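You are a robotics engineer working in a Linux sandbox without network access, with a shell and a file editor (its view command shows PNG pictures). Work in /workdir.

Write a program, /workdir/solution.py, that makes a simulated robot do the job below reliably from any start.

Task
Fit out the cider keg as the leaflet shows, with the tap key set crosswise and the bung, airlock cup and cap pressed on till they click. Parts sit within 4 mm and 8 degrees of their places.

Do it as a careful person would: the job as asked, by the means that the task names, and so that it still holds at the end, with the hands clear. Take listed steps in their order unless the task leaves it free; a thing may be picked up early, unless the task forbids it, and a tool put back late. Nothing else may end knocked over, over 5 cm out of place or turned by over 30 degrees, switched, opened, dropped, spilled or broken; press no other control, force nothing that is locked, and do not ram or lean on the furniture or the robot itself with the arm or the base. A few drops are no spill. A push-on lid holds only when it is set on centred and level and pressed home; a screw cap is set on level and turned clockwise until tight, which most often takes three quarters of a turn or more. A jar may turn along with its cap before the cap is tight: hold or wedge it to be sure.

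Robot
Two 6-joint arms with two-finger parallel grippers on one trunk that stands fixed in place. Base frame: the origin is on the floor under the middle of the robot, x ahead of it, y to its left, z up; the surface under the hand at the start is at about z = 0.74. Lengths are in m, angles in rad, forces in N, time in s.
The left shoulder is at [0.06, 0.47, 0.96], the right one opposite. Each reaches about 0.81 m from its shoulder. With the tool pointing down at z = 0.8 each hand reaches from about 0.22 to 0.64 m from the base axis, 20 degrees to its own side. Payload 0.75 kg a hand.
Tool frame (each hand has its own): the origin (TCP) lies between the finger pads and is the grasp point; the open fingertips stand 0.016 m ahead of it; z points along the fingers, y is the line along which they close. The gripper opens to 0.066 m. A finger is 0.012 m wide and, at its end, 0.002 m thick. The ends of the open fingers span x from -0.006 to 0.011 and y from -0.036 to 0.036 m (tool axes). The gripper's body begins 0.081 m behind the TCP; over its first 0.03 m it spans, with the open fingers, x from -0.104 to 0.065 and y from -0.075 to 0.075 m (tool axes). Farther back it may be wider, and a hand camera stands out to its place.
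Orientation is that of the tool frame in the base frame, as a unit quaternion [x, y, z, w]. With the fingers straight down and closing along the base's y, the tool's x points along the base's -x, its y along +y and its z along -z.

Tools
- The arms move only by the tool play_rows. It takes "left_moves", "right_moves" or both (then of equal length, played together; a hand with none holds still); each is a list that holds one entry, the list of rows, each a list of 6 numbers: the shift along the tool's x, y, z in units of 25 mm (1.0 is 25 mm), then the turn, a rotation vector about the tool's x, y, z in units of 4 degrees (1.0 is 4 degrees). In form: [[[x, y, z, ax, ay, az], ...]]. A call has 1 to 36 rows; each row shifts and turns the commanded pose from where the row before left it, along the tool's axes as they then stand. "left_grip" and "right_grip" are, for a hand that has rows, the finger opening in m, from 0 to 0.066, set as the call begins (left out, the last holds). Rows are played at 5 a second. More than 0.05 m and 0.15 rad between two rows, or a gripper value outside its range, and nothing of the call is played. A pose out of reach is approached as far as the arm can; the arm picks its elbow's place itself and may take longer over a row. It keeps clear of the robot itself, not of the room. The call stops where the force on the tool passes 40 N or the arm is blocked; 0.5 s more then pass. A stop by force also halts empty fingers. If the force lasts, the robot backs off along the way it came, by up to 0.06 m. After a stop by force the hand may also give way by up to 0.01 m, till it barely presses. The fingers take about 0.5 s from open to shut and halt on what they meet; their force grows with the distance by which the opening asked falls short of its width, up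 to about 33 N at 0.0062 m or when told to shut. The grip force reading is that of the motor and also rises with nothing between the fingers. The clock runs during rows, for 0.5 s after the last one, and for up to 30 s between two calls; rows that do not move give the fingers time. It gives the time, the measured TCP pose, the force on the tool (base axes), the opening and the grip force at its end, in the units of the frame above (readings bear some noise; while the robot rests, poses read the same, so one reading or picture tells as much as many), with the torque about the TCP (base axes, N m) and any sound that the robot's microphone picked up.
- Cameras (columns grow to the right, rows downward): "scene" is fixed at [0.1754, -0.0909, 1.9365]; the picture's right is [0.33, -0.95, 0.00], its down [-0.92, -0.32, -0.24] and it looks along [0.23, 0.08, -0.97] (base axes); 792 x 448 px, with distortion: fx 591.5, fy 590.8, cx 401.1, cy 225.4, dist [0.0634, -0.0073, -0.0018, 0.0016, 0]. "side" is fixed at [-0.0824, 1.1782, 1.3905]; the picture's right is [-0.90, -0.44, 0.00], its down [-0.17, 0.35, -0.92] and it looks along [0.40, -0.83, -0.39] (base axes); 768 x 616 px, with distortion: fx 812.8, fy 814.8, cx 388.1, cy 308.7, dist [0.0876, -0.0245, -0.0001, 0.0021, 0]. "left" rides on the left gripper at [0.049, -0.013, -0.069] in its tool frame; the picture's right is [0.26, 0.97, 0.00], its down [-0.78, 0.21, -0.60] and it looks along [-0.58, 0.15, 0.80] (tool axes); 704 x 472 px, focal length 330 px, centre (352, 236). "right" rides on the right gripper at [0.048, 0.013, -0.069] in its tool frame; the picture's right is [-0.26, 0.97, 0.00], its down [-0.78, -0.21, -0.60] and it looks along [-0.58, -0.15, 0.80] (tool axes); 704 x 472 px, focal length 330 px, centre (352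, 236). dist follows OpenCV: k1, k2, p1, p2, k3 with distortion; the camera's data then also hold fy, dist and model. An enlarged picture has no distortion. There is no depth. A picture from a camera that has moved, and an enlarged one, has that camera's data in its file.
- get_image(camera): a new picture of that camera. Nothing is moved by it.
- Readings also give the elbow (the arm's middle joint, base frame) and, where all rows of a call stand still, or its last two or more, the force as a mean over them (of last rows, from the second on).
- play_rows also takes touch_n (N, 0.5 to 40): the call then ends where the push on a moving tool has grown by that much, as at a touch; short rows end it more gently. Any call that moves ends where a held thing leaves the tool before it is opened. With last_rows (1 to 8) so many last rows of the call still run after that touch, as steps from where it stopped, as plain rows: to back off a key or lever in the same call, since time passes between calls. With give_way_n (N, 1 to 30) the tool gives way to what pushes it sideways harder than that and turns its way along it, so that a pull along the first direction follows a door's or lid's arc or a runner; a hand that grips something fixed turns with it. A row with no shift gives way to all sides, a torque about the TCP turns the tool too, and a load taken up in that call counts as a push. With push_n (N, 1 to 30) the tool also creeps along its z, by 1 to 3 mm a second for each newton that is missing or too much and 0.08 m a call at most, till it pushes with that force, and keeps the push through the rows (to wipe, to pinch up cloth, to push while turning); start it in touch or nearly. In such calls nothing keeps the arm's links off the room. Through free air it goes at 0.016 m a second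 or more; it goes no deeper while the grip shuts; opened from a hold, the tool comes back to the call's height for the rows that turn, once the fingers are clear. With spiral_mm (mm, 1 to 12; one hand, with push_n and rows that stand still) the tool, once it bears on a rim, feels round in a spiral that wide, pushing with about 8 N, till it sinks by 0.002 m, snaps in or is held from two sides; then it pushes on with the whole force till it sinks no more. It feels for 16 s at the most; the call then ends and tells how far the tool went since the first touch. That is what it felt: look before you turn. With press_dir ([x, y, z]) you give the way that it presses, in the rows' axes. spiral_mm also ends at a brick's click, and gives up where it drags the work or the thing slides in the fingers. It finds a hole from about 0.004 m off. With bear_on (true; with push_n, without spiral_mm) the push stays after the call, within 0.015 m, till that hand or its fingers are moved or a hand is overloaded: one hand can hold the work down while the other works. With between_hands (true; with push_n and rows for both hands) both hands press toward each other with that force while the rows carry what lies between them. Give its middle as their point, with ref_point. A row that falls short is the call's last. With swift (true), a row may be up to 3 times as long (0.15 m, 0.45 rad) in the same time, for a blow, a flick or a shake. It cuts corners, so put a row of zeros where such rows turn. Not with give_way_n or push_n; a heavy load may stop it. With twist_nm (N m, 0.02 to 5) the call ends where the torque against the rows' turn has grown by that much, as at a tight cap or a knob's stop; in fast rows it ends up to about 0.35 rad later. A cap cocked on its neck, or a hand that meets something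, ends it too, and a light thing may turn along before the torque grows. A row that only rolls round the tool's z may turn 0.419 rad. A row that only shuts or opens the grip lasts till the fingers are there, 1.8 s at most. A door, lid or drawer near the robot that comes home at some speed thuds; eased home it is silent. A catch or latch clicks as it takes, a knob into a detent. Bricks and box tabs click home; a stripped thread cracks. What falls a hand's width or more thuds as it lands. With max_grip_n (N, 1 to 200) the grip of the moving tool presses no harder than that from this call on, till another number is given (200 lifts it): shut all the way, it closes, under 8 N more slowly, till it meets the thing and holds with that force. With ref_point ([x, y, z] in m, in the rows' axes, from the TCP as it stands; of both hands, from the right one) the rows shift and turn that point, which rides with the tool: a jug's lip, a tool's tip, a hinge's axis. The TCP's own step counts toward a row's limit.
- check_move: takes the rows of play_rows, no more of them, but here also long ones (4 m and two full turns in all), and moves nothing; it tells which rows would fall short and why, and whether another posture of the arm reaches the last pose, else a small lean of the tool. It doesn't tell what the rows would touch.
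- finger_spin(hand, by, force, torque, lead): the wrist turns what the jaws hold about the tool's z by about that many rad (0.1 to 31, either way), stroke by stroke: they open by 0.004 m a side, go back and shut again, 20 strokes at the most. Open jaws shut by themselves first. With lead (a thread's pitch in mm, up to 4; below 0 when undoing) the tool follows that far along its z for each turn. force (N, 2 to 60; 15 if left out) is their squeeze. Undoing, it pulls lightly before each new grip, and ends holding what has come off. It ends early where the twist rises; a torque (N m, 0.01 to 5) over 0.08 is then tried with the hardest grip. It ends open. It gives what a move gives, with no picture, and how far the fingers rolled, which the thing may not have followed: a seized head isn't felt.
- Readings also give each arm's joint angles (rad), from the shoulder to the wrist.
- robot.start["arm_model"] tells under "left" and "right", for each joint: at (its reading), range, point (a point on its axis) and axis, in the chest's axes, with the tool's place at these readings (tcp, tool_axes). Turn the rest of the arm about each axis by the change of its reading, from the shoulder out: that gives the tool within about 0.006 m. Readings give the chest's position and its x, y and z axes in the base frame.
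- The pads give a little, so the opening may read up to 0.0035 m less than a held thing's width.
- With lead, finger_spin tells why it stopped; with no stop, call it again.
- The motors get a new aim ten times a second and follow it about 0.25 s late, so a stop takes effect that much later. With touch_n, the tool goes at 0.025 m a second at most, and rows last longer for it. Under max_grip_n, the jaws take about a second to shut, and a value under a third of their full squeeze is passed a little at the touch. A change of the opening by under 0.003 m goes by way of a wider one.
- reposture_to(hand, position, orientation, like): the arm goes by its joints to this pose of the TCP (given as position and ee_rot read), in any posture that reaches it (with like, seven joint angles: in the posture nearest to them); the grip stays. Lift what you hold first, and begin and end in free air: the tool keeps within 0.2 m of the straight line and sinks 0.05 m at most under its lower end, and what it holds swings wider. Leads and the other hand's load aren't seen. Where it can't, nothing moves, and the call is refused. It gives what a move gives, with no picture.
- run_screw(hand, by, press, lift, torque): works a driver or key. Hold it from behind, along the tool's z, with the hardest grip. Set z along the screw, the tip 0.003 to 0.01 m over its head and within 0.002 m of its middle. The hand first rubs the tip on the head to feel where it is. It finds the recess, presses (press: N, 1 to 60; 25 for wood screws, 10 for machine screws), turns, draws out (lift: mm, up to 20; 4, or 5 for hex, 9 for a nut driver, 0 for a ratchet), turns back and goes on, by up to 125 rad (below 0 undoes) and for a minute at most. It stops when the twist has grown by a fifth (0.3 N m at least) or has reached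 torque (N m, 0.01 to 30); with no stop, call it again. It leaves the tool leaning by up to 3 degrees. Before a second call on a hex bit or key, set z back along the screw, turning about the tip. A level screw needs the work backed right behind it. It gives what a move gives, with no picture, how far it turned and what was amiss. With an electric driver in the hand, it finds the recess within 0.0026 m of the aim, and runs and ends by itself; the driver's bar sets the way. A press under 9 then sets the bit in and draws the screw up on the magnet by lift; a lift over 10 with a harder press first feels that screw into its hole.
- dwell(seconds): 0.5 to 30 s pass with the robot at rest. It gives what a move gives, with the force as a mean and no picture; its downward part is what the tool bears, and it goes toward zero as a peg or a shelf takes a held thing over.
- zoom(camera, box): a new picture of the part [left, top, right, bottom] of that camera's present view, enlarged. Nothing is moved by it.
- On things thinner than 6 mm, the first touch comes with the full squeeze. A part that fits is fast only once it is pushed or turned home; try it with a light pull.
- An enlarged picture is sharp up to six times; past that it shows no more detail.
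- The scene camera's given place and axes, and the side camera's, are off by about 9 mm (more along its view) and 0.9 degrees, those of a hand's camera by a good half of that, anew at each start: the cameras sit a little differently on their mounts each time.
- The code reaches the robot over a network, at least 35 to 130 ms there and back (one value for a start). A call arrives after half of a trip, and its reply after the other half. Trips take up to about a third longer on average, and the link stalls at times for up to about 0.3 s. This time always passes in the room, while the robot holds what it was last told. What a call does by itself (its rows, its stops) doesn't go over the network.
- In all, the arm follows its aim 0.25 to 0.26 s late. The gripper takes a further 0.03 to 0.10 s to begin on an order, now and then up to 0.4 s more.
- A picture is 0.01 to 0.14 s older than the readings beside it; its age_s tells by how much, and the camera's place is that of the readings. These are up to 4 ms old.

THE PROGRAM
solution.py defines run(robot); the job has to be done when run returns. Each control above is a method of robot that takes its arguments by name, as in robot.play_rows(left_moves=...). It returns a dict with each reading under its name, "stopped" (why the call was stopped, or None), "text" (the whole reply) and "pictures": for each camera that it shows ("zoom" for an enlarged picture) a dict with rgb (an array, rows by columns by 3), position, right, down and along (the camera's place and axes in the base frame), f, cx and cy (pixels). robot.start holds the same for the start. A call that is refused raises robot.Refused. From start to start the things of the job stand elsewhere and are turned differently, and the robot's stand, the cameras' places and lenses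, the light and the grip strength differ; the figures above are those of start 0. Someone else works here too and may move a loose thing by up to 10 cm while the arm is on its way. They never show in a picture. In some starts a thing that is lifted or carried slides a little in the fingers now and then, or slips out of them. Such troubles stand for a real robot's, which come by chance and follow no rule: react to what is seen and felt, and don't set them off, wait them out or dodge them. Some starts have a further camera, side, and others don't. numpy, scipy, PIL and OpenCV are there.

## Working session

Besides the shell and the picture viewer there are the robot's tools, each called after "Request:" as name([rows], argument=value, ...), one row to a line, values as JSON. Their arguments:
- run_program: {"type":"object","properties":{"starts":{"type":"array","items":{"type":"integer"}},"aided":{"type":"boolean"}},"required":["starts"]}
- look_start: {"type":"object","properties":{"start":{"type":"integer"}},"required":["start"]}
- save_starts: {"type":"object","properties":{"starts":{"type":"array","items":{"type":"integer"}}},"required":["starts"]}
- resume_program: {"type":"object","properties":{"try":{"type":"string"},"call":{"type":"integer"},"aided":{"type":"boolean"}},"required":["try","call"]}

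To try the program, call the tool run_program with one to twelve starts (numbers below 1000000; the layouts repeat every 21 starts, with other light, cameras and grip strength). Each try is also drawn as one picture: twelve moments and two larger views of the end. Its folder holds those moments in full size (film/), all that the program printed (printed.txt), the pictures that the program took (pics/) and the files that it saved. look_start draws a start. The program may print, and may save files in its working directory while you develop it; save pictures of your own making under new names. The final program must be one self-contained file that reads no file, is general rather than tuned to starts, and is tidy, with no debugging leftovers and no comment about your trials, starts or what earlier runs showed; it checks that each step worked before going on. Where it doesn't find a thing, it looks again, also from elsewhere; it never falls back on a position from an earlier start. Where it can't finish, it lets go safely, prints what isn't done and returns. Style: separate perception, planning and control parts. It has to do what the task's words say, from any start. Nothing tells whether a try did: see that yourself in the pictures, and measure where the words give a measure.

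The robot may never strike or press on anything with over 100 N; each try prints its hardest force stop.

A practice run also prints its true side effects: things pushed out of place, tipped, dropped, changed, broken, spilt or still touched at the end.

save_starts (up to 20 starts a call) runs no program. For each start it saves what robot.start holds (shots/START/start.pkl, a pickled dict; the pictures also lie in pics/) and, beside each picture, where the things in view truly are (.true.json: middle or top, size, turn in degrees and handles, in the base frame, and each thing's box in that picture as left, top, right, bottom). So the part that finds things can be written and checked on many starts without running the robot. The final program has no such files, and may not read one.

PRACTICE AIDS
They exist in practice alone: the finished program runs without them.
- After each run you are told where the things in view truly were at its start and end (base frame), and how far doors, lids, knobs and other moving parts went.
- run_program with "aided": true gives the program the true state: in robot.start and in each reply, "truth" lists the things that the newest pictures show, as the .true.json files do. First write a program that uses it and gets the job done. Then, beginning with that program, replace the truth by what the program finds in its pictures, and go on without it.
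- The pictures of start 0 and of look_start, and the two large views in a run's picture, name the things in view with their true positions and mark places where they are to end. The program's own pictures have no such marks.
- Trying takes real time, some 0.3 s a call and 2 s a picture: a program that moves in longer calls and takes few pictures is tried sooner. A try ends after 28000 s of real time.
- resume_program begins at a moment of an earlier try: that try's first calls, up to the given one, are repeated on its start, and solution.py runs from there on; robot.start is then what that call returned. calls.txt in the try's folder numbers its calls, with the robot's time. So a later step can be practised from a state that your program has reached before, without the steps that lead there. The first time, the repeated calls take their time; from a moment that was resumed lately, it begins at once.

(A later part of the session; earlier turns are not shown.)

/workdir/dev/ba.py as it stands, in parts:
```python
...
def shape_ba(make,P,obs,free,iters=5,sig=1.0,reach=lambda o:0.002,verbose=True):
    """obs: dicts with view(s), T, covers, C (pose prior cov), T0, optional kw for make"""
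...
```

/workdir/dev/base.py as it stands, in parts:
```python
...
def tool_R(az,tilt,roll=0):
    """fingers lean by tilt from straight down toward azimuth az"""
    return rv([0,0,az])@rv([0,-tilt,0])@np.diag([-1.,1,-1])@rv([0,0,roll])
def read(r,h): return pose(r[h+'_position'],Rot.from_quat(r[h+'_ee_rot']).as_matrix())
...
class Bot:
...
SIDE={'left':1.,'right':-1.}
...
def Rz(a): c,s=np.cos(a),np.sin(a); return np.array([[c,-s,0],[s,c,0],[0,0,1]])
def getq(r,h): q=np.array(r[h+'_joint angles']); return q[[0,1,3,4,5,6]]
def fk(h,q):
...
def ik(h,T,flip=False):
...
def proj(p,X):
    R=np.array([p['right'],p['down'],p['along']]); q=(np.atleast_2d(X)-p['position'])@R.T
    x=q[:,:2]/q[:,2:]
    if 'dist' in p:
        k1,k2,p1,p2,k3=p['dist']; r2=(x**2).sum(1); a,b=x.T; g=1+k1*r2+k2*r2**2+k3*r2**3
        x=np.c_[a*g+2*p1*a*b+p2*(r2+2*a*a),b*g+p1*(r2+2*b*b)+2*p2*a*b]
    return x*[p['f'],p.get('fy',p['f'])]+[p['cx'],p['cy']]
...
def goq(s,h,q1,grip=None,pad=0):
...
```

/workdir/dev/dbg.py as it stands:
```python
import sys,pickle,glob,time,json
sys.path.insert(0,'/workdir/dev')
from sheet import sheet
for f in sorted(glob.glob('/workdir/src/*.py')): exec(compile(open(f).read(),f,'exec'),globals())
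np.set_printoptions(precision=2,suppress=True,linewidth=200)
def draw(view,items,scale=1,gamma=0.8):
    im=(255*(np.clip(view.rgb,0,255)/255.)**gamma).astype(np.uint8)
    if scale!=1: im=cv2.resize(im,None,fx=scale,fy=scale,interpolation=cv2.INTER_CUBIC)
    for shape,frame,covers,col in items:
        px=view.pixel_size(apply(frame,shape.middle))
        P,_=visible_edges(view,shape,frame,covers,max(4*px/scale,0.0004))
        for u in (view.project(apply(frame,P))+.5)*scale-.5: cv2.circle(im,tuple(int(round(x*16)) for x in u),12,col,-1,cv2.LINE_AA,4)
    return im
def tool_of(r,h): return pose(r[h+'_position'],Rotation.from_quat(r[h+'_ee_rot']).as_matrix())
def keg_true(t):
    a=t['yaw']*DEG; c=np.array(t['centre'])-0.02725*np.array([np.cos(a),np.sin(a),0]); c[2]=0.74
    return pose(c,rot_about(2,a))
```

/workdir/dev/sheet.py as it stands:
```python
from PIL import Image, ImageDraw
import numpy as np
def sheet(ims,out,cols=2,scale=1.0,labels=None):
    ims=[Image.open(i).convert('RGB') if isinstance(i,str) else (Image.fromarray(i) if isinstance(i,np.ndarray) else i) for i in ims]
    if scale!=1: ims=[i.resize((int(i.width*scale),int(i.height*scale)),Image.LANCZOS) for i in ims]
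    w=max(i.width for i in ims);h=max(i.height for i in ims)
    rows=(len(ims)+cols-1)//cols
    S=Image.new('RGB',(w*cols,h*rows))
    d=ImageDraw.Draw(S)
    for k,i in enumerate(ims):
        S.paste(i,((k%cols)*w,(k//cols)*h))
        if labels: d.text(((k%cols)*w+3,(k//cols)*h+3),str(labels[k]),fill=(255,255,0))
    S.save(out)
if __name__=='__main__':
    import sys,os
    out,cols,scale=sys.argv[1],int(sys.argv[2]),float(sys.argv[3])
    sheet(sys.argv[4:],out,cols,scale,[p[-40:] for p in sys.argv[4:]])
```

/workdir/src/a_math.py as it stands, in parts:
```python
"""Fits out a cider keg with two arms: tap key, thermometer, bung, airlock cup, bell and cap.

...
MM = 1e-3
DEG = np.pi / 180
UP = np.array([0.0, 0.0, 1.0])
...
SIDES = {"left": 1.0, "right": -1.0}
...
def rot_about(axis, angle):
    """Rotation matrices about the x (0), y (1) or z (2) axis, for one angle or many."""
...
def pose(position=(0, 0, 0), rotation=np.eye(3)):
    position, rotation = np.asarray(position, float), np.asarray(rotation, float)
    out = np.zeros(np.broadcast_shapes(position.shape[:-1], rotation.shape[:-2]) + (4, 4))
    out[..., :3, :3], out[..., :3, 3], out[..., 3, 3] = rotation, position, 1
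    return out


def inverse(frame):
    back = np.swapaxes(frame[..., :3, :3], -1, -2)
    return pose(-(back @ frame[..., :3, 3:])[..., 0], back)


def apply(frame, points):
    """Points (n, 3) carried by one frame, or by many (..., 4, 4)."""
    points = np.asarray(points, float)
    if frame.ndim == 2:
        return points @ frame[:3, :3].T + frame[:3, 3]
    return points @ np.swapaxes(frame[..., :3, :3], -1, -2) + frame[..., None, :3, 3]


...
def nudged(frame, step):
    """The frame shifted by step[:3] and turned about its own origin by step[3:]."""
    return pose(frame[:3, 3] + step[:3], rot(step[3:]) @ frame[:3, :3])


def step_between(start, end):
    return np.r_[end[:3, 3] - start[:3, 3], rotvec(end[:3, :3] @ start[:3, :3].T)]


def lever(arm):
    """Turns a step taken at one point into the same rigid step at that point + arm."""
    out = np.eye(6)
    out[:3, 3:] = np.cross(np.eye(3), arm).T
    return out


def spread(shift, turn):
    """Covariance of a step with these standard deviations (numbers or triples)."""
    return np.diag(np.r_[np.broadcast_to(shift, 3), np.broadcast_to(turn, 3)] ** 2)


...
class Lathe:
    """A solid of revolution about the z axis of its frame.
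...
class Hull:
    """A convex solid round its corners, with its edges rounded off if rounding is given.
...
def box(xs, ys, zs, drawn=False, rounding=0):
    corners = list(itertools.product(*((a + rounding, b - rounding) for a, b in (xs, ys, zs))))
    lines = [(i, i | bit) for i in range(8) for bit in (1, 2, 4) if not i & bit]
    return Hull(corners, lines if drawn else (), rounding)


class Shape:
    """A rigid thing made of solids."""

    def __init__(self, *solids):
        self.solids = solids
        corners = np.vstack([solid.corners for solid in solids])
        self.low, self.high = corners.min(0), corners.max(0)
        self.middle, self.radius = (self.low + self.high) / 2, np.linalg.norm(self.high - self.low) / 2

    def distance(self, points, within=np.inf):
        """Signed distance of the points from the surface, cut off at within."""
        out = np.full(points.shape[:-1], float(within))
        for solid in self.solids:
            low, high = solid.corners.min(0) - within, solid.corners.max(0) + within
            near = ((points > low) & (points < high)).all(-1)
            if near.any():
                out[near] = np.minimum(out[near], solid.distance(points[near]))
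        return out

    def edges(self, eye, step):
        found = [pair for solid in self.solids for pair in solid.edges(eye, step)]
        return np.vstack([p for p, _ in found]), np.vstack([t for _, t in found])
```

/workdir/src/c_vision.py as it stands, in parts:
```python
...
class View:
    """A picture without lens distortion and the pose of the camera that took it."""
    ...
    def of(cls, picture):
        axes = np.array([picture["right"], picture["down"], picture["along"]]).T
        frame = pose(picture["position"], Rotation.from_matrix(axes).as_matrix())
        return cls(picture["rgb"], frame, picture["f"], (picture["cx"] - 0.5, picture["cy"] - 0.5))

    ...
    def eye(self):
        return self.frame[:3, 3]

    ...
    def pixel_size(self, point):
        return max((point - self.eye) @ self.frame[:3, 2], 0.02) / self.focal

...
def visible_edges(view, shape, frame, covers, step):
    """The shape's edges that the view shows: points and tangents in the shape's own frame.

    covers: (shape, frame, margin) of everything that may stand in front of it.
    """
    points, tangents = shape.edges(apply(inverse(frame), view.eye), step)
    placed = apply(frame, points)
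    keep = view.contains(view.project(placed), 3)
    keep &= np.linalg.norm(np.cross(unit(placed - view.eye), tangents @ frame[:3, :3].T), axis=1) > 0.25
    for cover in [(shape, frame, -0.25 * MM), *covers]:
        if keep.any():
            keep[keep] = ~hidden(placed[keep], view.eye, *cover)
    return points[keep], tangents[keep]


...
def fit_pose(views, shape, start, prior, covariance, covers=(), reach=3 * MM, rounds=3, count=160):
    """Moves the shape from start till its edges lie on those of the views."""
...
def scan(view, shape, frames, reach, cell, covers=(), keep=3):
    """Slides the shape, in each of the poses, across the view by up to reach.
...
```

View /tmp/s.png

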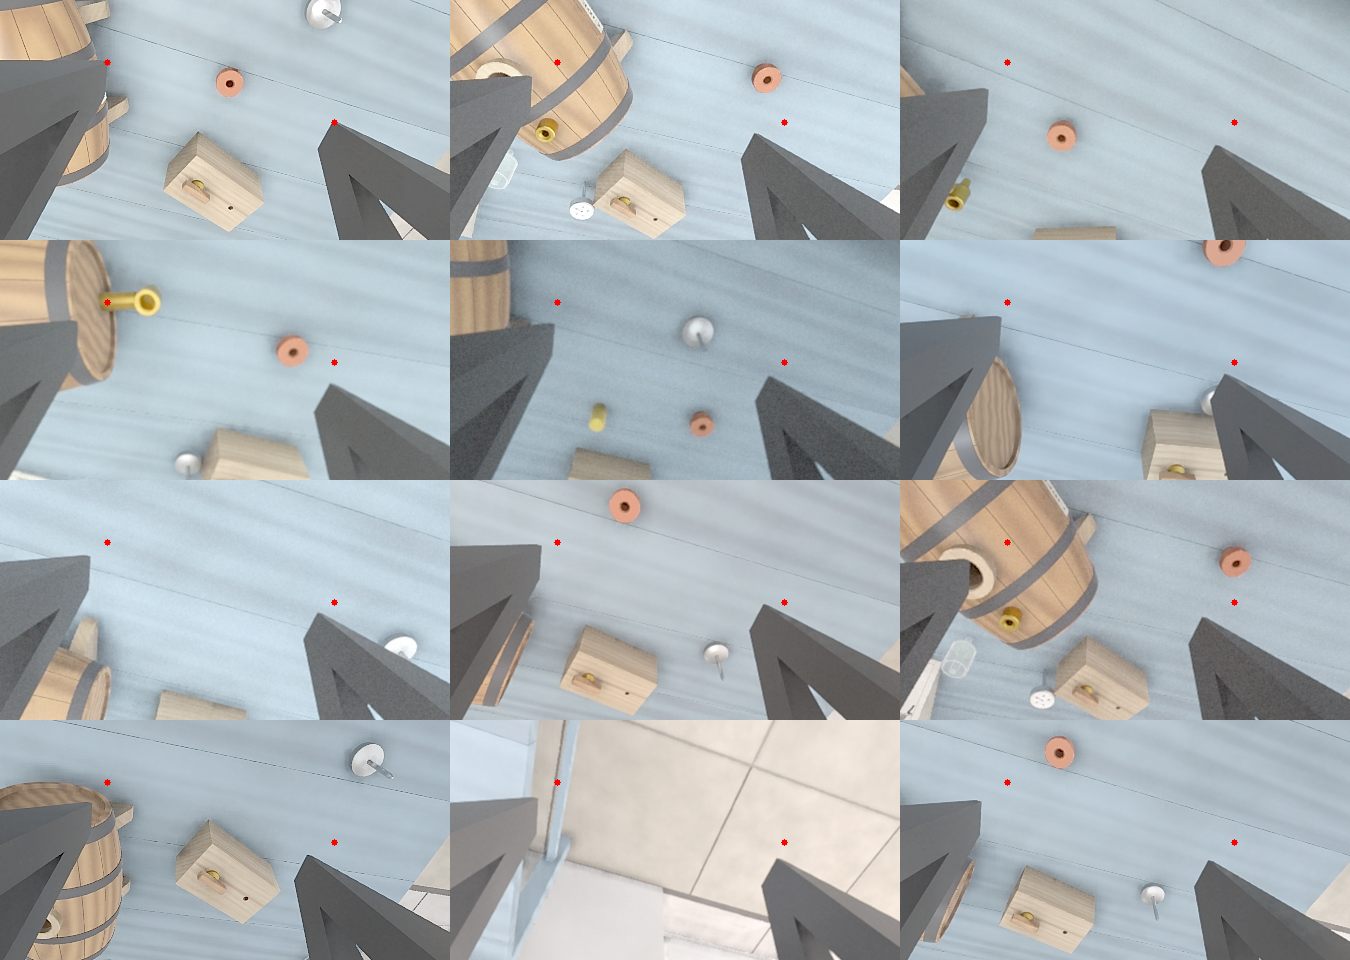

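```bash
cd /workdir; cat > /tmp/a.py <<'E'
exec(open('/workdir/dev/dbg.py').read()); exec(open('/workdir/dev/ba.py').read())
FP=dict(ax=10.5,bx=1.3,z=16.5,y0=-0.3,t0=1.5,cx=22,dx=-6,y1=0.5,t1=10,ex=22)
def make(p,gap=0.066):
    g=type('P',(),p); S=[]
    for s in (1,-1):
        pts=[(g.ax,g.y0,g.z),(g.bx,g.y0,g.z),(g.cx,g.y1,-28),(g.dx,g.y1,-28),(g.ax,g.t0,g.z),(g.bx,g.t0,g.z),(g.ex,g.t1,-28),(g.dx,g.t1,-28)]
        S.append(Hull([(x,s*(gap/2/MM+y),z) for x,y,z in pts],[(0,1),(1,3),(4,6)]))
    return Shape(*S)
def bulge(gap): return Shape(*[Hull([(24+9*np.cos(a),s*(gap/2/MM+y),-53+9*np.sin(a)) for a in np.arange(8)*np.pi/4 for y in(0,30)]+[(22,s*(gap/2/MM+y),-40) for y in(0,14)]) for s in(1,-1)])
C=spread(4*MM,0.5*DEG)
def tv(pic,r,h):
    v=View.of(pic); return v.at(inverse(tool_of(r,h))@v.frame)
def lock(v,gap=0.066):
    S=make(FP,gap); best=None
    for sc,T in scan(v,S,[pose([0,0,z*MM]) for z in(-5,0,5)],14*MM,0.5*MM,keep=3):
        T=pose(apply(T,S.middle)-S.middle)
        f=fit_pose([v],S,T,np.eye(4),C,reach=3*MM,rounds=4)
        if best is None or f.score>best.score: best=f
    return best
obs=[]; t=time.time()
for s in (0,7,10):
    D=pickle.load(open(f'runs/007_start{s}/data.pkl','rb'))
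    for h in SIDES:
        F=[o for o in D['out'] if o['name']=='finger' and o['cam']==h][:3]
        vs=[tv(o['pic'],o['r'],h) for o in F]; f=lock(vs[0])
        obs.append(dict(views=vs,kws=[dict(gap=o['r'][h+'_finger_gap']) for o in F],T=f.frame,T0=np.eye(4),C=C,covers=[],n=(s,h,f.score)))
for s in range(40):
    if s in (0,7,10): continue
    st=pickle.load(open(f'shots/{s}/start.pkl','rb'))
    for h in SIDES:
        v=tv(st['pictures'][h],st,h); f=lock(v)
        obs.append(dict(views=[v],kws=[dict(gap=st[h+'_finger_gap'])],T=f.frame,T0=np.eye(4),C=C,covers=[],n=(s,h,f.score)))
print(time.time()-t,np.sort([o['n'][2] for o in obs]))
P=shape_ba(make,FP,obs,['ax','bx','z','y0','t0','dx','y1','t1','ex'],iters=8,sig=3.0,reach=lambda o:0.0015)
E=np.array([step_between(np.eye(4),o['T']) for o in obs])*np.r_[[1e3]*3,[1/DEG]*3]
print(E.mean(0),E.std(0)); print(E[:6]); print(E[0::2].mean(0),E[1::2].mean(0))
pickle.dump(P,open('/tmp/fp.pkl','wb'))
sheet([draw(o['views'][k],[(make(P,**o['kws'][k]),o['T'],[],(255,0,0))],1,0.5) for o,k in [(obs[0],0),(obs[1],2),(obs[9],0),(obs[12],0)]],'/tmp/s.png',2)
E
python /tmp/a.py
```

```text
5.608937740325928 [0.6  0.61 0.62 0.63 0.63 0.64 0.64 0.65 0.66 0.66 0.66 0.67 0.67 0.67 0.67 0.67 0.68 0.68 0.68 0.69 0.69 0.69 0.7  0.71 0.71 0.71 0.71 0.72 0.72 0.72 0.72 0.72 0.72 0.72 0.73 0.73 0.73 0.73 0.73
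 0.73 0.74 0.74 0.74 0.74 0.74 0.74 0.75 0.75 0.75 0.75 0.76 0.76 0.76 0.76 0.76 0.76 0.76 0.76 0.77 0.77 0.77 0.77 0.77 0.77 0.77 0.78 0.78 0.78 0.78 0.78 0.78 0.78 0.79 0.79 0.79 0.79 0.79 0.79
 0.8  0.8 ]
0 rms 1.261 max step 4.91
1 rms 0.840 max step 2.71
2 rms 0.553 max step 2.12
3 rms 0.349 max step 0.85
4 rms 0.263 max step 0.82
5 rms 0.245 max step 0.25
6 rms 0.236 max step 0.17
7 rms 0.235 max step 0.05
ax=8.70(0.45), bx=-0.87(0.45), z=15.00(0.51), y0=-0.11(0.09), t0=2.71(0.33), dx=-16.23(0.50), y1=4.13(0.12), t1=20.83(0.43), ex=17.60(0.46)
[-0.42  0.1   0.13 -0.    0.    0.  ] [3.92 3.13 4.26 0.22 0.23 0.38]
[[ 7.26  3.01  4.84 -0.58 -0.11  0.07]
 [-4.33 -0.03  1.22 -0.12 -0.29  0.23]
 [ 2.01  0.48 -1.04  0.48  0.08  0.18]
 [ 0.27  1.81  1.04 -0.27 -0.05  0.01]
 [-4.97  2.19  3.57  0.15 -0.4   0.16]
 [-2.89 -0.64  3.22  0.76  0.   -0.11]]
[ 0.51  0.22  0.03 -0.01  0.01  0.02] [-1.35 -0.01  0.23  0.   -0.   -0.01]
```

View /tmp/s.png

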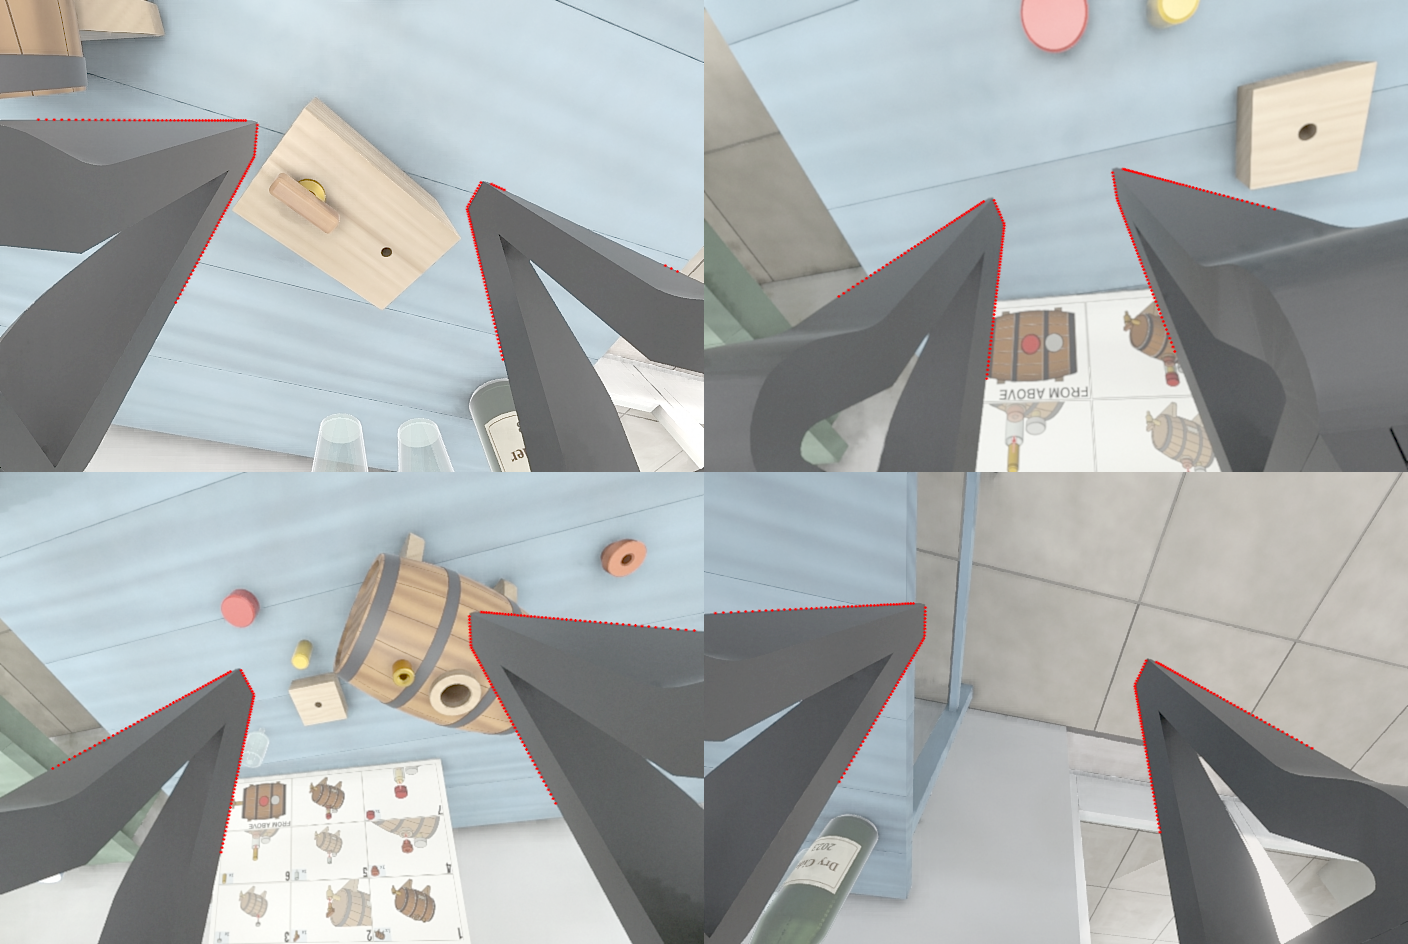

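```bash
cd /workdir
python - <<'E'
import re
s=open('src/a_math.py').read()
s=s.replace('''class Shape:
    """A rigid thing made of solids."""

    def __init__(self, *solids):
        self.solids = solids
''','''class Shape:
    """A rigid thing made of solids. A clear one hides nothing."""

    def __init__(self, *solids, clear=False):
        self.solids, self.clear = solids, clear
''')
open('src/a_math.py','w').write(s)
s=open('src/c_vision.py').read()
s=s.replace('''        if keep.any():
            keep[keep]''','''        if keep.any() and not cover[0].clear:
            keep[keep]''')
open('src/c_vision.py','w').write(s)
E
cat > src/b_shapes.py <<'E'


def barrel_radius(x):
    return 75.8 - 13.8 * (x / 100) ** 2


def socket(radius, bore, bottom, top, x):
    """An upright tube with a chamfered mouth, x along the keg."""
    profile = [(0, bottom), (radius, bottom), (radius, top), (bore + 1.5, top), (bore, top - 1.5),
               (bore, bottom + 2), (0, bottom + 2)]
    return Lathe(profile, [(radius, bottom), (radius, top), (bore, top - 1.5)], pose([x * MM, 0, 0]))


def lengthwise(height):
    return pose(height * MM * UP, rot_about(1, np.pi / 2))


def hole_rim(radius, height, x=0):
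    return Lathe([(0, height - 1), (radius, height - 1), (radius, height), (0, height)], [(radius, height)],
                 pose([x * MM, 0, 0]))


# The keg's origin is on the table under the bunghole, with x toward the tap. A part's origin
# is at its lower end as fitted, with z upward.
SHAPES = {
    "keg": Shape(
        Lathe([(0, -94), (57, -94), (57, -100), *((barrel_radius(x), x) for x in range(-100, 101, 20)),
               (57, 100), (57, 94), (0, 94)],
              [(barrel_radius(x) + 0.6, end * x) for x in (27.8, 40, 83.6, 97.8) for end in (1, -1)],
              lengthwise(95.8)),
        Lathe([(0, 160), (21.9, 160), (21.9, 179.1), (13.2, 179.1), (13.2, 165), (0, 165)],
              [(21.9, 179.1), (13.2, 179.1)]),
        socket(8.8, 3.35, 160, 183, -51.8),
        socket(12, 7.3, 50.2, 77, 141.7),
        Lathe([(0, 29), (5.5, 29), (7, 51), (0, 51)], frame=pose([141.7 * MM, 0, 0])),
        Lathe([(0, 94), (8.2, 94), (8.2, 132), (0, 132)], frame=lengthwise(62.9)),
        box((-74, -56), (-78, 78), (0, 40)), box((56, 74), (-78, 78), (0, 40))),
    "tall block": Shape(box((-65, 65), (-40, 40), (0, 72), drawn=True)),
    "low block": Shape(box((-35, 35), (-35, 35), (0, 28), drawn=True), hole_rim(5.3, 28)),
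    "key": Shape(
        Lathe([(0, 0), (5.5, 0), (7, 2), (7, 24), (10.5, 24), (10.5, 28), (4, 28), (4, 36), (0, 36)],
              [(5.5, 0), (10.5, 24), (10.5, 28)]),
        box((-22, 22), (-5, 5), (35, 46), drawn=True, rounding=2.5)),
    "thermometer": Shape(Lathe([(0, 0), (1.2, 0), (3, 6), (3, 60), (20, 64), (20, 76), (0, 76)],
                               [(1.2, 0), (20, 64), (20, 76)])),
    "bung": Shape(Lathe([(5.2, 0), (9.5, 0), (13, 7), (13, 18), (18, 18), (18, 30), (6.7, 30), (5.2, 28.5)],
                        [(9.5, 0), (18, 18), (18, 30), (5.2, 28.5)])),
    "cup": Shape(Lathe([(0, 0), (3.5, 0), (5, 3), (5, 25), (18, 25), (18, 71), (15, 71), (15, 28), (5, 28),
                        (5, 79), (0, 79)], [(3.5, 0), (18, 25), (18, 71), (5, 79)]), clear=True),
    "bell": Shape(Lathe([(9, 0), (11, 0), (11, 43), (9, 45), (0, 45), (0, 43), (9, 43)],
                        [(11, 0), (9, 0), (11, 43)])),
    "cap": Shape(Lathe([(18.3, 0), (21, 0), (21, 25), (19, 27), (0, 27), (0, 25), (18.3, 25)],
                       [(21, 0), (18.3, 0), (21, 25)])),
}


@functools.lru_cache(64)
def finger_ends(opening):
    """The tapered ends of both fingers in the tool frame, for an opening in mm."""
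    corners = [(8.7, -0.1, 15), (-0.9, -0.1, 15), (19, 4.1, -28), (-16.2, 4.1, -28),
               (8.7, 2.7, 15), (-0.9, 2.7, 15), (17.6, 20.8, -28), (-16.2, 20.8, -28)]
    return Shape(*(Hull([(x, end * (opening / 2 + y), z) for x, y, z in corners], [(0, 1), (1, 3), (4, 6)])
                   for end in (1, -1)))


@functools.lru_cache(64)
def hand_shape(opening):
    """The whole hand in the tool frame, as a thing to see past and to keep clear of."""
    root = [(19, -28), (22, -38), (30, -44), (34, -52), (31, -60), (24, -81), (-24, -81), (-28, -55), (-16, -28)]
    roots = [Hull([(x, end * (opening / 2 + y), z) for x, z in root for y in (3, 22 if z > -30 else 31)])
             for end in (1, -1)]
    return Shape(*finger_ends(opening).solids, *roots, box((-35, 35), (-75, 75), (-105, -81)),
                 box((-35, 35), (-35, 35), (-220, -105)), box((-112, -35), (-24, 24), (-140, -92)),
                 box((30, 65), (-25, 25), (-100, -72)))


def beads(start, end):
    """Balls (x, y, z, radius) that fill the tapered rod between two balls given in mm."""
    start, end = np.array(start, float), np.array(end, float)
    length, share, out = np.linalg.norm(end[:3] - start[:3]), 0.0, []
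    while share < 1:
        out.append(start + share * (end - start))
        share += max(out[-1][3], 2.5) / max(length, 1e-6)
    return np.array(out + [end]) * MM


@functools.lru_cache(64)
def hand_balls(opening):
    """The hand as balls in the tool frame, for sweeping it through the room."""
    finger = np.vstack([beads((0.5, 1.4, 14.5, 1.4), (-8, 12.5, -28, 8.5)),
                        beads((7.3, 1.4, 14.5, 1.4), (10, 12.5, -28, 8.5)),
                        beads((-10, 14, -38, 11), (-14, 17, -62, 16)),
                        beads((12, 14, -38, 11), (19, 17, -55, 16))]) + [0, opening * MM / 2, 0, 0]
    return np.vstack([finger, finger * [1, -1, 1, 1],
                      beads((18, -60, -95, 19), (18, 60, -95, 19)), beads((-18, -60, -95, 19), (-18, 60, -95, 19)),
                      beads((0, 0, -120, 38), (0, 0, -200, 40)), beads((-45, 0, -110, 18), (-88, 0, -116, 31)),
                      beads((52, -10, -75, 18), (52, 10, -75, 18))])


# ======================================================================================
# Geometry: the arms
# ======================================================================================

UPPER_ARM, FOREARM, HAND = 0.30594, 0.3, 0.1997
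ELBOW_BEND = np.arctan2(0.06, 0.3)
MOVING_JOINTS = [0, 1, 3, 4, 5, 6]
FINGERS_DOWN = np.diag([-1.0, 1.0, -1.0])


def leaning(heading, lean):
    """The tool's axes with the fingers leaning from straight down toward a heading."""
    return rot_about(2, heading) @ rot_about(1, -np.asarray(lean)) @ FINGERS_DOWN


class Kinematics:
    """One arm's geometry. Joint angles come in sets of six, one set or many."""

    def __init__(self, side, start):
        model = start["arm_model"][side]
        self.shoulder = np.array(start["chest position"]) + model["point"][1]
        self.limits = np.array(model["range"])[MOVING_JOINTS]
        self.mirror = -SIDES[side]

    def chain(self, joints):
        """The elbow, the wrist, the tool's pose and the six joint axes."""
        q = np.moveaxis(np.asarray(joints, float), -1, 0)
        waist = rot_about(2, self.mirror * q[0])
        elbow = self.shoulder + (waist @ rot_about(1, q[1] + ELBOW_BEND))[..., 2] * UPPER_ARM
        forearm = waist @ rot_about(1, q[1] + q[2]) @ rot_about(2, self.mirror * q[3])
        wrist = elbow + forearm[..., 2] * FOREARM
        tool = forearm @ rot_about(1, q[4]) @ rot_about(2, self.mirror * q[5])
        axes = [self.mirror * waist[..., 2], waist[..., 1], waist[..., 1],
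                self.mirror * forearm[..., 2], forearm[..., 1], self.mirror * tool[..., 2]]
        return elbow, wrist, pose(wrist + tool[..., 2] * HAND, tool), axes

    def tool(self, joints):
        return self.chain(joints)[2]

    def jacobian(self, joints):
        elbow, wrist, tool, axes = self.chain(joints)
        pivots = np.array([self.shoulder, self.shoulder, elbow, wrist, wrist, wrist])
        return np.c_[np.cross(axes, tool[:3, 3] - pivots), axes].T

    def joints(self, tool):
        """The joint angles for a tool pose; not a number where it is out of reach."""
        wrist = tool[..., :3, 3] - tool[..., :3, 2] * HAND - self.shoulder
        heading, span = np.arctan2(wrist[..., 1], wrist[..., 0]), np.linalg.norm(wrist, axis=-1)
        with np.errstate(invalid="ignore"):
            lift = np.arccos(wrist[..., 2] / span) - np.arccos(
                (UPPER_ARM ** 2 + span ** 2 - FOREARM ** 2) / (2 * UPPER_ARM * span))
            bend = np.arccos((span ** 2 - UPPER_ARM ** 2 - FOREARM ** 2) / (2 * UPPER_ARM * FOREARM))
        rest = np.swapaxes(rot_about(2, heading) @ rot_about(1, lift + bend), -1, -2) @ tool[..., :3, :3]
        return np.stack([self.mirror * heading, lift - ELBOW_BEND, bend + ELBOW_BEND,
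                         self.mirror * np.arctan2(rest[..., 1, 2], rest[..., 0, 2]),
                         np.arccos(np.clip(rest[..., 2, 2], -1, 1)),
                         self.mirror * np.arctan2(rest[..., 2, 1], -rest[..., 2, 0])], -1)

    def ease(self, joints):
        """How far the posture is from a limit, a straight elbow or a straight wrist (rad)."""
        low = np.maximum(self.limits[:, 0], [-9, -9, ELBOW_BEND + 0.1, -9, 0.2, -9])
        return np.nan_to_num(np.minimum(joints - low, self.limits[:, 1] - joints).min(-1), nan=-1.0)
E
cat > src/d_belief.py <<'E'


# ======================================================================================
# Perception: what is known of the arms, the cameras and the things
# ======================================================================================

JOINT_ERRORS = np.diag((np.array([1.2, 0.5, 0.6, 3.0, 2.0, 3.0]) * DEG) ** 2)
HAND_CAMERA_ERROR = spread(4 * MM, 0.45 * DEG)
SCENE_CAMERA_ERROR = spread(12 * MM, 0.8 * DEG)


class Belief:
    """A Kalman filter over the joint offsets, the camera mounts and the poses of things.

    Each pose is kept in the frame of its parent: the room (None), a hand or another thing.
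    A hand's entry is its arm's six joint offsets.
    """

    def __init__(self, arms):
        self.arms, self.joints = arms, {}
        self.value, self.parent, self.slot, self.covariance = {}, {}, {}, np.zeros((0, 0))
        for side in arms:
            self.put(side, np.zeros(6), JOINT_ERRORS)

    def put(self, name, value, covariance, parent=None):
        """Enters a thing anew, forgetting what was known of it."""
        if name not in self.slot:
            self.slot[name] = slice(len(self.covariance), len(self.covariance) + 6)
            self.covariance = np.pad(self.covariance, (0, 6))
        slot = self.slot[name]
        self.covariance[slot], self.covariance[:, slot] = 0, 0
        self.covariance[slot, slot] = covariance
        self.value[name], self.parent[name] = value, parent

    def drop(self, name):
        self.value.pop(name, None)

    def __contains__(self, name):
        return name in self.value and (self.parent[name] is None or self.parent[name] in self)

    def __getitem__(self, name):
        return self.locate(name)[0]

    def locate(self, name):
        """The pose in the room, and how it moves with the filter's state."""
        slope = np.zeros((6, len(self.covariance)))
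        if name is None:
            return np.eye(4), slope
        if name in self.arms:
            joints = self.joints[name] + self.value[name]
            slope[:, self.slot[name]] = self.arms[name].jacobian(joints)
            return self.arms[name].tool(joints), slope
        base, slope = self.locate(self.parent[name])
        frame = base @ self.value[name]
        slope = lever(frame[:3, 3] - base[:3, 3]) @ slope
        slope[:, self.slot[name]] = np.kron(np.eye(2), base[:3, :3])
        return frame, slope

    def relative(self, name, other):
        """The thing's pose in the room, and how it moves with the state as seen from the other."""
        (frame, slope), (base, base_slope) = self.locate(name), self.locate(other)
        return frame, slope - lever(frame[:3, 3] - base[:3, 3]) @ base_slope

    def doubt(self, name, other):
        slope = self.relative(name, other)[1]
        return slope @ self.covariance @ slope.T

    def hand_over(self, name, parent):
        """Lets the thing ride on another parent from now on."""
        (frame, slope), base = self.relative(name, parent), self[parent]
        change = np.eye(len(self.covariance))
        change[self.slot[name]] = np.kron(np.eye(2), base[:3, :3].T) @ slope
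        self.covariance = change @ self.covariance @ change.T
        self.value[name], self.parent[name] = inverse(base) @ frame, parent

    def loosen(self, name, covariance):
        """Allows for the thing having moved; the covariance is in its parent's axes."""
        self.covariance[self.slot[name], self.slot[name]] += covariance

    def learn(self, name, other, fit, prior):
        """Takes in a fit of the thing as seen from the other, made under that prior covariance."""
        frame, slope = self.relative(name, other)
        gain = self.covariance @ slope.T @ np.linalg.inv(prior)
        step = step_between(frame, fit.frame)
        change = gain @ step
        curvature = spread(0.03 * np.linalg.norm(step[:3]), 0.03 * np.linalg.norm(step[3:]))
        self.covariance = self.covariance - gain @ (prior - fit.covariance - curvature) @ gain.T
        for key, value in self.value.items():
            part = change[self.slot[key]]
            self.value[key] = value + part if key in self.arms else nudged(value, part)
E
cat > /tmp/a.py <<'E'
exec(open('/workdir/dev/dbg.py').read())
D=pickle.load(open('runs/005_start0/data.pkl','rb'))
print(type(D), D.keys() if isinstance(D,dict) else len(D))
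x=D['out'] if isinstance(D,dict) and 'out' in D else D
for o in (list(x.items())[:3] if isinstance(x,dict) else x[:3]): print(str(o)[-500:])
E
python /tmp/a.py
```

```text
<class 'dict'> dict_keys(['out', 'log', 'truth'])
 0.785]}, {'name': 'bored bung', 'centre': [0.403, 0.336, 0.755], 'size': [0.036, 0.036, 0.03], 'yaw': -109.0, 'tilt': 0, 'foot_top_z': [0.74, 0.77]}, {'name': 'airlock cup', 'centre': [0.323, -0.269, 0.779], 'size': [0.036, 0.036, 0.079], 'yaw': -42.0, 'tilt': 0, 'foot_top_z': [0.74, 0.819]}, {'name': 'airlock cap', 'centre': [0.434, -0.351, 0.753], 'size': [0.042, 0.042, 0.027], 'yaw': -129.0, 'tilt': 0, 'foot_top_z': [0.74, 0.767]}]}, 'keys': ['stopped', 'text', 'taken', 'truth', 'pictures']}
': [0.403, 0.336, 0.755], 'size': [0.036, 0.036, 0.03], 'yaw': -109.0, 'tilt': 0, 'foot_top_z': [0.74, 0.77]}, {'name': 'airlock cup', 'centre': [0.323, -0.269, 0.779], 'size': [0.036, 0.036, 0.079], 'yaw': -42.0, 'tilt': 0, 'foot_top_z': [0.74, 0.819]}, {'name': 'airlock cap', 'centre': [0.434, -0.351, 0.753], 'size': [0.042, 0.042, 0.027], 'yaw': -129.0, 'tilt': 0, 'foot_top_z': [0.74, 0.767]}]}, 'keys': ['stopped', 'text', '6.00 times; it has an f, cx and cy of its own', 'truth', 'pictures']}
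': [0.403, 0.336, 0.755], 'size': [0.036, 0.036, 0.03], 'yaw': -109.0, 'tilt': 0, 'foot_top_z': [0.74, 0.77]}, {'name': 'airlock cup', 'centre': [0.323, -0.269, 0.779], 'size': [0.036, 0.036, 0.079], 'yaw': -42.0, 'tilt': 0, 'foot_top_z': [0.74, 0.819]}, {'name': 'airlock cap', 'centre': [0.434, -0.351, 0.753], 'size': [0.042, 0.042, 0.027], 'yaw': -129.0, 'tilt': 0, 'foot_top_z': [0.74, 0.767]}]}, 'keys': ['stopped', 'text', '6.00 times; it has an f, cx and cy of its own', 'truth', 'pictures']}
```

```bash
cd /workdir; cat > /tmp/a.py <<'E'
exec(open('/workdir/dev/dbg.py').read())
D=pickle.load(open('runs/005_start0/data.pkl','rb'))
for o in D['out'][:4]: print(o['name'],o['cam'],{k:v for k,v in o['pic'].items() if k!='rgb'})
ROT={'left':None}
for s in (0,7,10):
    D=pickle.load(open(f'runs/007_start{s}/data.pkl','rb')); st=pickle.load(open(f'shots/{s}/start.pkl','rb'))
    arms={h:Kinematics(h,st) for h in SIDES}; B=Belief(arms)
    B.put('keg',keg_true(D['truth']['oak keg']),spread((5*MM,5*MM,0.3*MM),(0.1*DEG,0.1*DEG,2*DEG)))
    for h in SIDES:
        q=np.array(st[h+'_joint angles'])[MOVING_JOINTS]; mount=inverse(arms[h].tool(q))@View.of(st['pictures'][h]).frame
        B.put(h+'cam',mount,HAND_CAMERA_ERROR,h); B.put(h+'f',np.eye(4),spread(1e-5,1e-5),h)
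        def obs(o,name,shape,covers,noise):
            v=View.of(o['pic']); B.joints[h]=arms[h].joints(v.frame@inverse(mount)); v=v.at(B[h+'cam'])
            T=B[name]; S=B.doubt(name,h+'cam')+noise; sd=np.sqrt(np.linalg.eigvalsh(S[:3,:3])[-1])
            cov=covers(); starts=[T]
            if sd>2*MM: starts=[x[1] for x in scan(v,shape,[T],3*sd,max(sd/8,v.pixel_size(T[:3,3])),cov)]
            f=max((fit_pose([v],shape,x,T,S,cov,reach=min(max(3*sd,2*MM),shape.radius/12),rounds=4) for x in starts),key=lambda f:f.score)
            d=step_between(T,f.frame)
            if f.score>.5: B.learn(name,h+'cam',f,S)
            return f,d
        out=[]
        for o in [o for o in D['out'] if o['name']=='keg' and o['cam']==h]:
            f,d=obs(o,'keg',SHAPES['keg'],lambda:[(hand_shape(66),B[h],2*MM)],spread(0.35*MM,0.1*DEG)); out.append('%.2f:%.1f'%(f.score,np.linalg.norm((lever(np.array([0,0,.18]))@d)[:3])*1e3))
        print(s,h,' '.join(out)); print('  dq',B.value[h]/DEG,'mount',step_between(mount,B.value[h+'cam'])*np.r_[[1e3]*3,[1/DEG]*3],np.sqrt(np.diag(B.covariance)[B.slot[h+'cam']])*np.r_[[1e3]*3,[1/DEG]*3])
        for o in [o for o in D['out'] if o['name']=='finger' and o['cam']==h][:3]:
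            f,d=obs(o,h+'f',finger_ends(o['r'][h+'_finger_gap']/MM),lambda:[],spread(4*MM,0.1*DEG)); R=B[h][:3,:3]
            print('   fingers',round(f.score,2),R.T@d[:3]*1e3,R.T@d[3:]/DEG); 
    print(step_between(keg_true(D['truth']['oak keg']),B['keg'])*np.r_[[1e3]*3,[1/DEG]*3])
E
python /tmp/a.py
```

```text
full scene {'position': array([ 0.18, -0.09,  1.94]), 'right': array([ 0.33, -0.95,  0.  ]), 'down': array([-0.92, -0.32, -0.24]), 'along': array([ 0.23,  0.08, -0.97]), 'f': 591.5, 'cx': 401.1, 'cy': 225.4, 'fy': 590.8, 'dist': array([ 0.06, -0.01, -0.  ,  0.  ,  0.  ]), 'model': 'radial', 'age_s': 0.105}
tap key scene {'position': array([ 0.18, -0.09,  1.94]), 'right': array([ 0.33, -0.95,  0.  ]), 'down': array([-0.92, -0.32, -0.24]), 'along': array([ 0.23,  0.08, -0.97]), 'f': 3548.5, 'cx': 1221.3, 'cy': 823.6, 'age_s': 0.082}
dial thermometer scene {'position': array([ 0.18, -0.09,  1.94]), 'right': array([ 0.33, -0.95,  0.  ]), 'down': array([-0.92, -0.32, -0.24]), 'along': array([ 0.23,  0.08, -0.97]), 'f': 3548.5, 'cx': 1710.1, 'cy': 192.2, 'age_s': 0.048}
airlock bell scene {'position': array([ 0.18, -0.09,  1.94]), 'right': array([ 0.33, -0.95,  0.  ]), 'down': array([-0.92, -0.32, -0.24]), 'along': array([ 0.23,  0.08, -0.97]), 'f': 3548.5, 'cx': -403.5, 'cy': -51.9, 'age_s': 0.092}
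0 left 0.88:5.8 0.89:1.3 0.89:2.1 0.91:0.4 0.87:0.7 0.91:0.5 0.87:0.3 0.90:0.5 0.92:0.3 0.87:0.2 0.86:0.3 0.91:0.4 0.88:0.4 0.93:0.3 0.92:0.2 0.89:0.3 0.89:0.1 0.91:0.3 0.86:0.3 0.87:0.3 0.91:0.3 0.88:0.2
  dq [-0.27 -0.03 -0.1   1.26 -0.73  1.87] mount [-7.19 -2.25 -3.36  0.47  0.29 -0.04] [0.4  0.52 0.46 0.07 0.06 0.44]
   fingers 0.99 [1.06 0.29 1.5 ] [-0.01  0.03  0.04]
   fingers 0.99 [1.03 0.3  1.58] [-0.01  0.01  0.  ]
   fingers 0.99 [1.03 0.3  1.48] [-0.02 -0.01 -0.01]
0 right 0.85:17.1 0.85:3.9 0.82:1.4 0.83:0.8 0.85:0.7 0.85:0.7 0.89:0.3 0.85:0.9 0.88:0.2 0.86:0.2 0.87:0.2 0.86:0.1 0.83:0.3 0.83:0.2 0.88:0.2 0.88:0.1 0.82:0.2 0.88:0.3 0.86:0.3 0.87:0.3 0.87:0.1 0.86:0.1
  dq [ 0.95 -0.06  0.06 -3.35  0.39  0.62] mount [ 2.56  0.34 -0.13 -0.04  0.35  0.03] [0.53 0.66 0.67 0.08 0.08 0.44]
   fingers 0.96 [-0.94 -0.42  1.75] [-0.04  0.03  0.41]
   fingers 0.98 [-0.88 -0.35  1.58] [-0.02  0.    0.03]
   fingers 0.94 [-0.82 -0.29  1.33] [-0.01 -0.01  0.03]
[-0.33 -2.67 -0.08 -0.05 -0.05  0.01]
7 left 0.82:10.5 0.88:8.2 0.81:1.6 0.86:0.7 0.84:1.1 0.85:0.7 0.84:0.3 0.88:0.4 0.80:0.2 0.84:0.6 0.89:0.4 0.86:0.4 0.86:0.3 0.88:0.4 0.87:0.2 0.83:0.2 0.88:0.2 0.85:0.4 0.84:0.2 0.90:0.1 0.81:0.4 0.85:0.2
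  dq [ 0.55  0.18 -0.1  -2.44  1.12 -4.59] mount [-2.94  0.3   2.5  -0.5  -0.    0.1 ] [0.4  0.51 0.54 0.07 0.07 0.44]
   fingers 0.98 [-0.93  2.03  1.5 ] [0.01 0.03 0.18]
   fingers 0.98 [-0.78  1.96  1.09] [0.01 0.02 0.01]
   fingers 0.98 [-0.92  2.    1.36] [-0.   -0.01  0.  ]
7 right 0.88:15.3 0.89:6.0 0.92:2.6 0.86:1.9 0.89:1.0 0.89:0.9 0.85:0.2 0.89:0.9 0.93:1.3 0.92:0.2 0.83:1.1 0.88:1.5 0.90:1.0 0.92:0.2 0.88:0.9 0.81:0.9 0.82:1.7 0.89:0.5 0.84:0.9 0.86:0.4 0.87:0.5 0.87:0.5
  dq [ 1.11 -0.18  0.33 -2.53  1.34  0.79] mount [-2.41 -0.77  0.54  0.51  0.17  0.04] [0.39 0.51 0.55 0.06 0.07 0.44]
   fingers 0.96 [-1.38  0.41  1.62] [ 0.01  0.04 -0.07]
   fingers 0.95 [-1.23  0.41  1.28] [-0.01  0.02 -0.01]
   fingers 0.97 [-1.36  0.39  1.5 ] [ 0. -0.  0.]
[-8.08  0.07 -0.11 -0.05  0.02 -0.67]Traceback (most recent call last):
  File "/tmp/a.py", line 23, in <module>
    f,d=obs(o,'keg',SHAPES['keg'],lambda:[(hand_shape(66),B[h],2*MM)],spread(0.35*MM,0.1*DEG)); out.append('%.2f:%.1f'%(f.score,np.linalg.norm((lever(np.array([0,0,.18]))@d)[:3])*1e3))
        ~~~^^^^^^^^^^^^^^^^^^^^^^^^^^^^^^^^^^^^^^^^^^^^^^^^^^^^^^^^^^^^^^^^^^^^^^^^^^^^^^^^^^^
  File "/tmp/a.py", line 17, in obs
    f=max((fit_pose([v],shape,x,T,S,cov,reach=min(max(3*sd,2*MM),shape.radius/12),rounds=4) for x in starts),key=lambda f:f.score)
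ValueError: max() iterable argument is empty
```

```bash
cd /workdir; python - <<'E'
s=open('src/b_shapes.py').read()
s=s.replace('''[(8.7, -0.1, 15), (-0.9, -0.1, 15), (19, 4.1, -28), (-16.2, 4.1, -28),
               (8.7, 2.7, 15), (-0.9, 2.7, 15), (17.6, 20.8, -28), (-16.2, 20.8, -28)]''','''[(8.2, -0.1, 16.3), (-1.4, -0.1, 16.3), (17.1, 4.1, -26.7), (-16.7, 4.1, -26.7),
               (8.2, 2.7, 16.3), (-1.4, 2.7, 16.3), (17.1, 20.8, -26.7), (-16.7, 20.8, -26.7)]''')
s=s.replace("root = [(19, -28),","root = [(18, -26),").replace("(-16, -28)]\n    roots","(-17, -26)]\n    roots")
s=s.replace("beads((0.5, 1.4, 14.5, 1.4), (-8, 12.5, -28, 8.5))","beads((0, 1.4, 15, 1.4), (-8.5, 12.5, -27, 8.5))").replace("beads((7.3, 1.4, 14.5, 1.4), (10, 12.5, -28, 8.5))","beads((6.8, 1.4, 15, 1.4), (9, 12.5, -27, 8.5))")
open('src/b_shapes.py','w').write(s)
E
cat > dev/e5.py <<'E'
def run(robot):
    b=Bot(robot); out={}
    tr={t['name']:t for t in robot.start['truth']}
    park={h:ik(h,pose([0.25,0.62*SIDE[h],1.08],tool_R(0.6*SIDE[h],0.))) for h in SIDE}
    for h in SIDE: b.goq(h,park[h])
    r=robot.get_image(camera='scene'); full=r['pictures']['scene']; H,W=full['rgb'].shape[:2]
    tr.update({t['name']:t for t in r['truth']})
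    def z(c,m):
        u=proj(full,np.array(c))[0]; half=np.array([W,H])/m/2; u=np.clip(u,half,[W,H]-half)
        return robot.zoom(camera='scene',box=[float(x) for x in (*(u-half),*(u+half))])['pictures']['zoom']
    out['full']=full; out['one']=z([0.5,0,0.74],1.0)
    out['tiles']=[z([x,y,0.76],2.2) for x in (0.38,0.65) for y in(-0.3,0.33)]
    for n,t in tr.items():
        out[n]=z(t['centre'],3 if 'keg' in n else 6)
    pickle.dump(dict(out=out,truth=tr,r={k:v for k,v in b.r.items() if k!='pictures'}),open('data.pkl','wb'))
E
cat dev/base.py dev/e5.py > solution.py; df -h /workdir | tail -1; du -sh runs shots
```

```text
/dev/vda        252G  2.2G   79G   3% /
533M	runs
252M	shots
```

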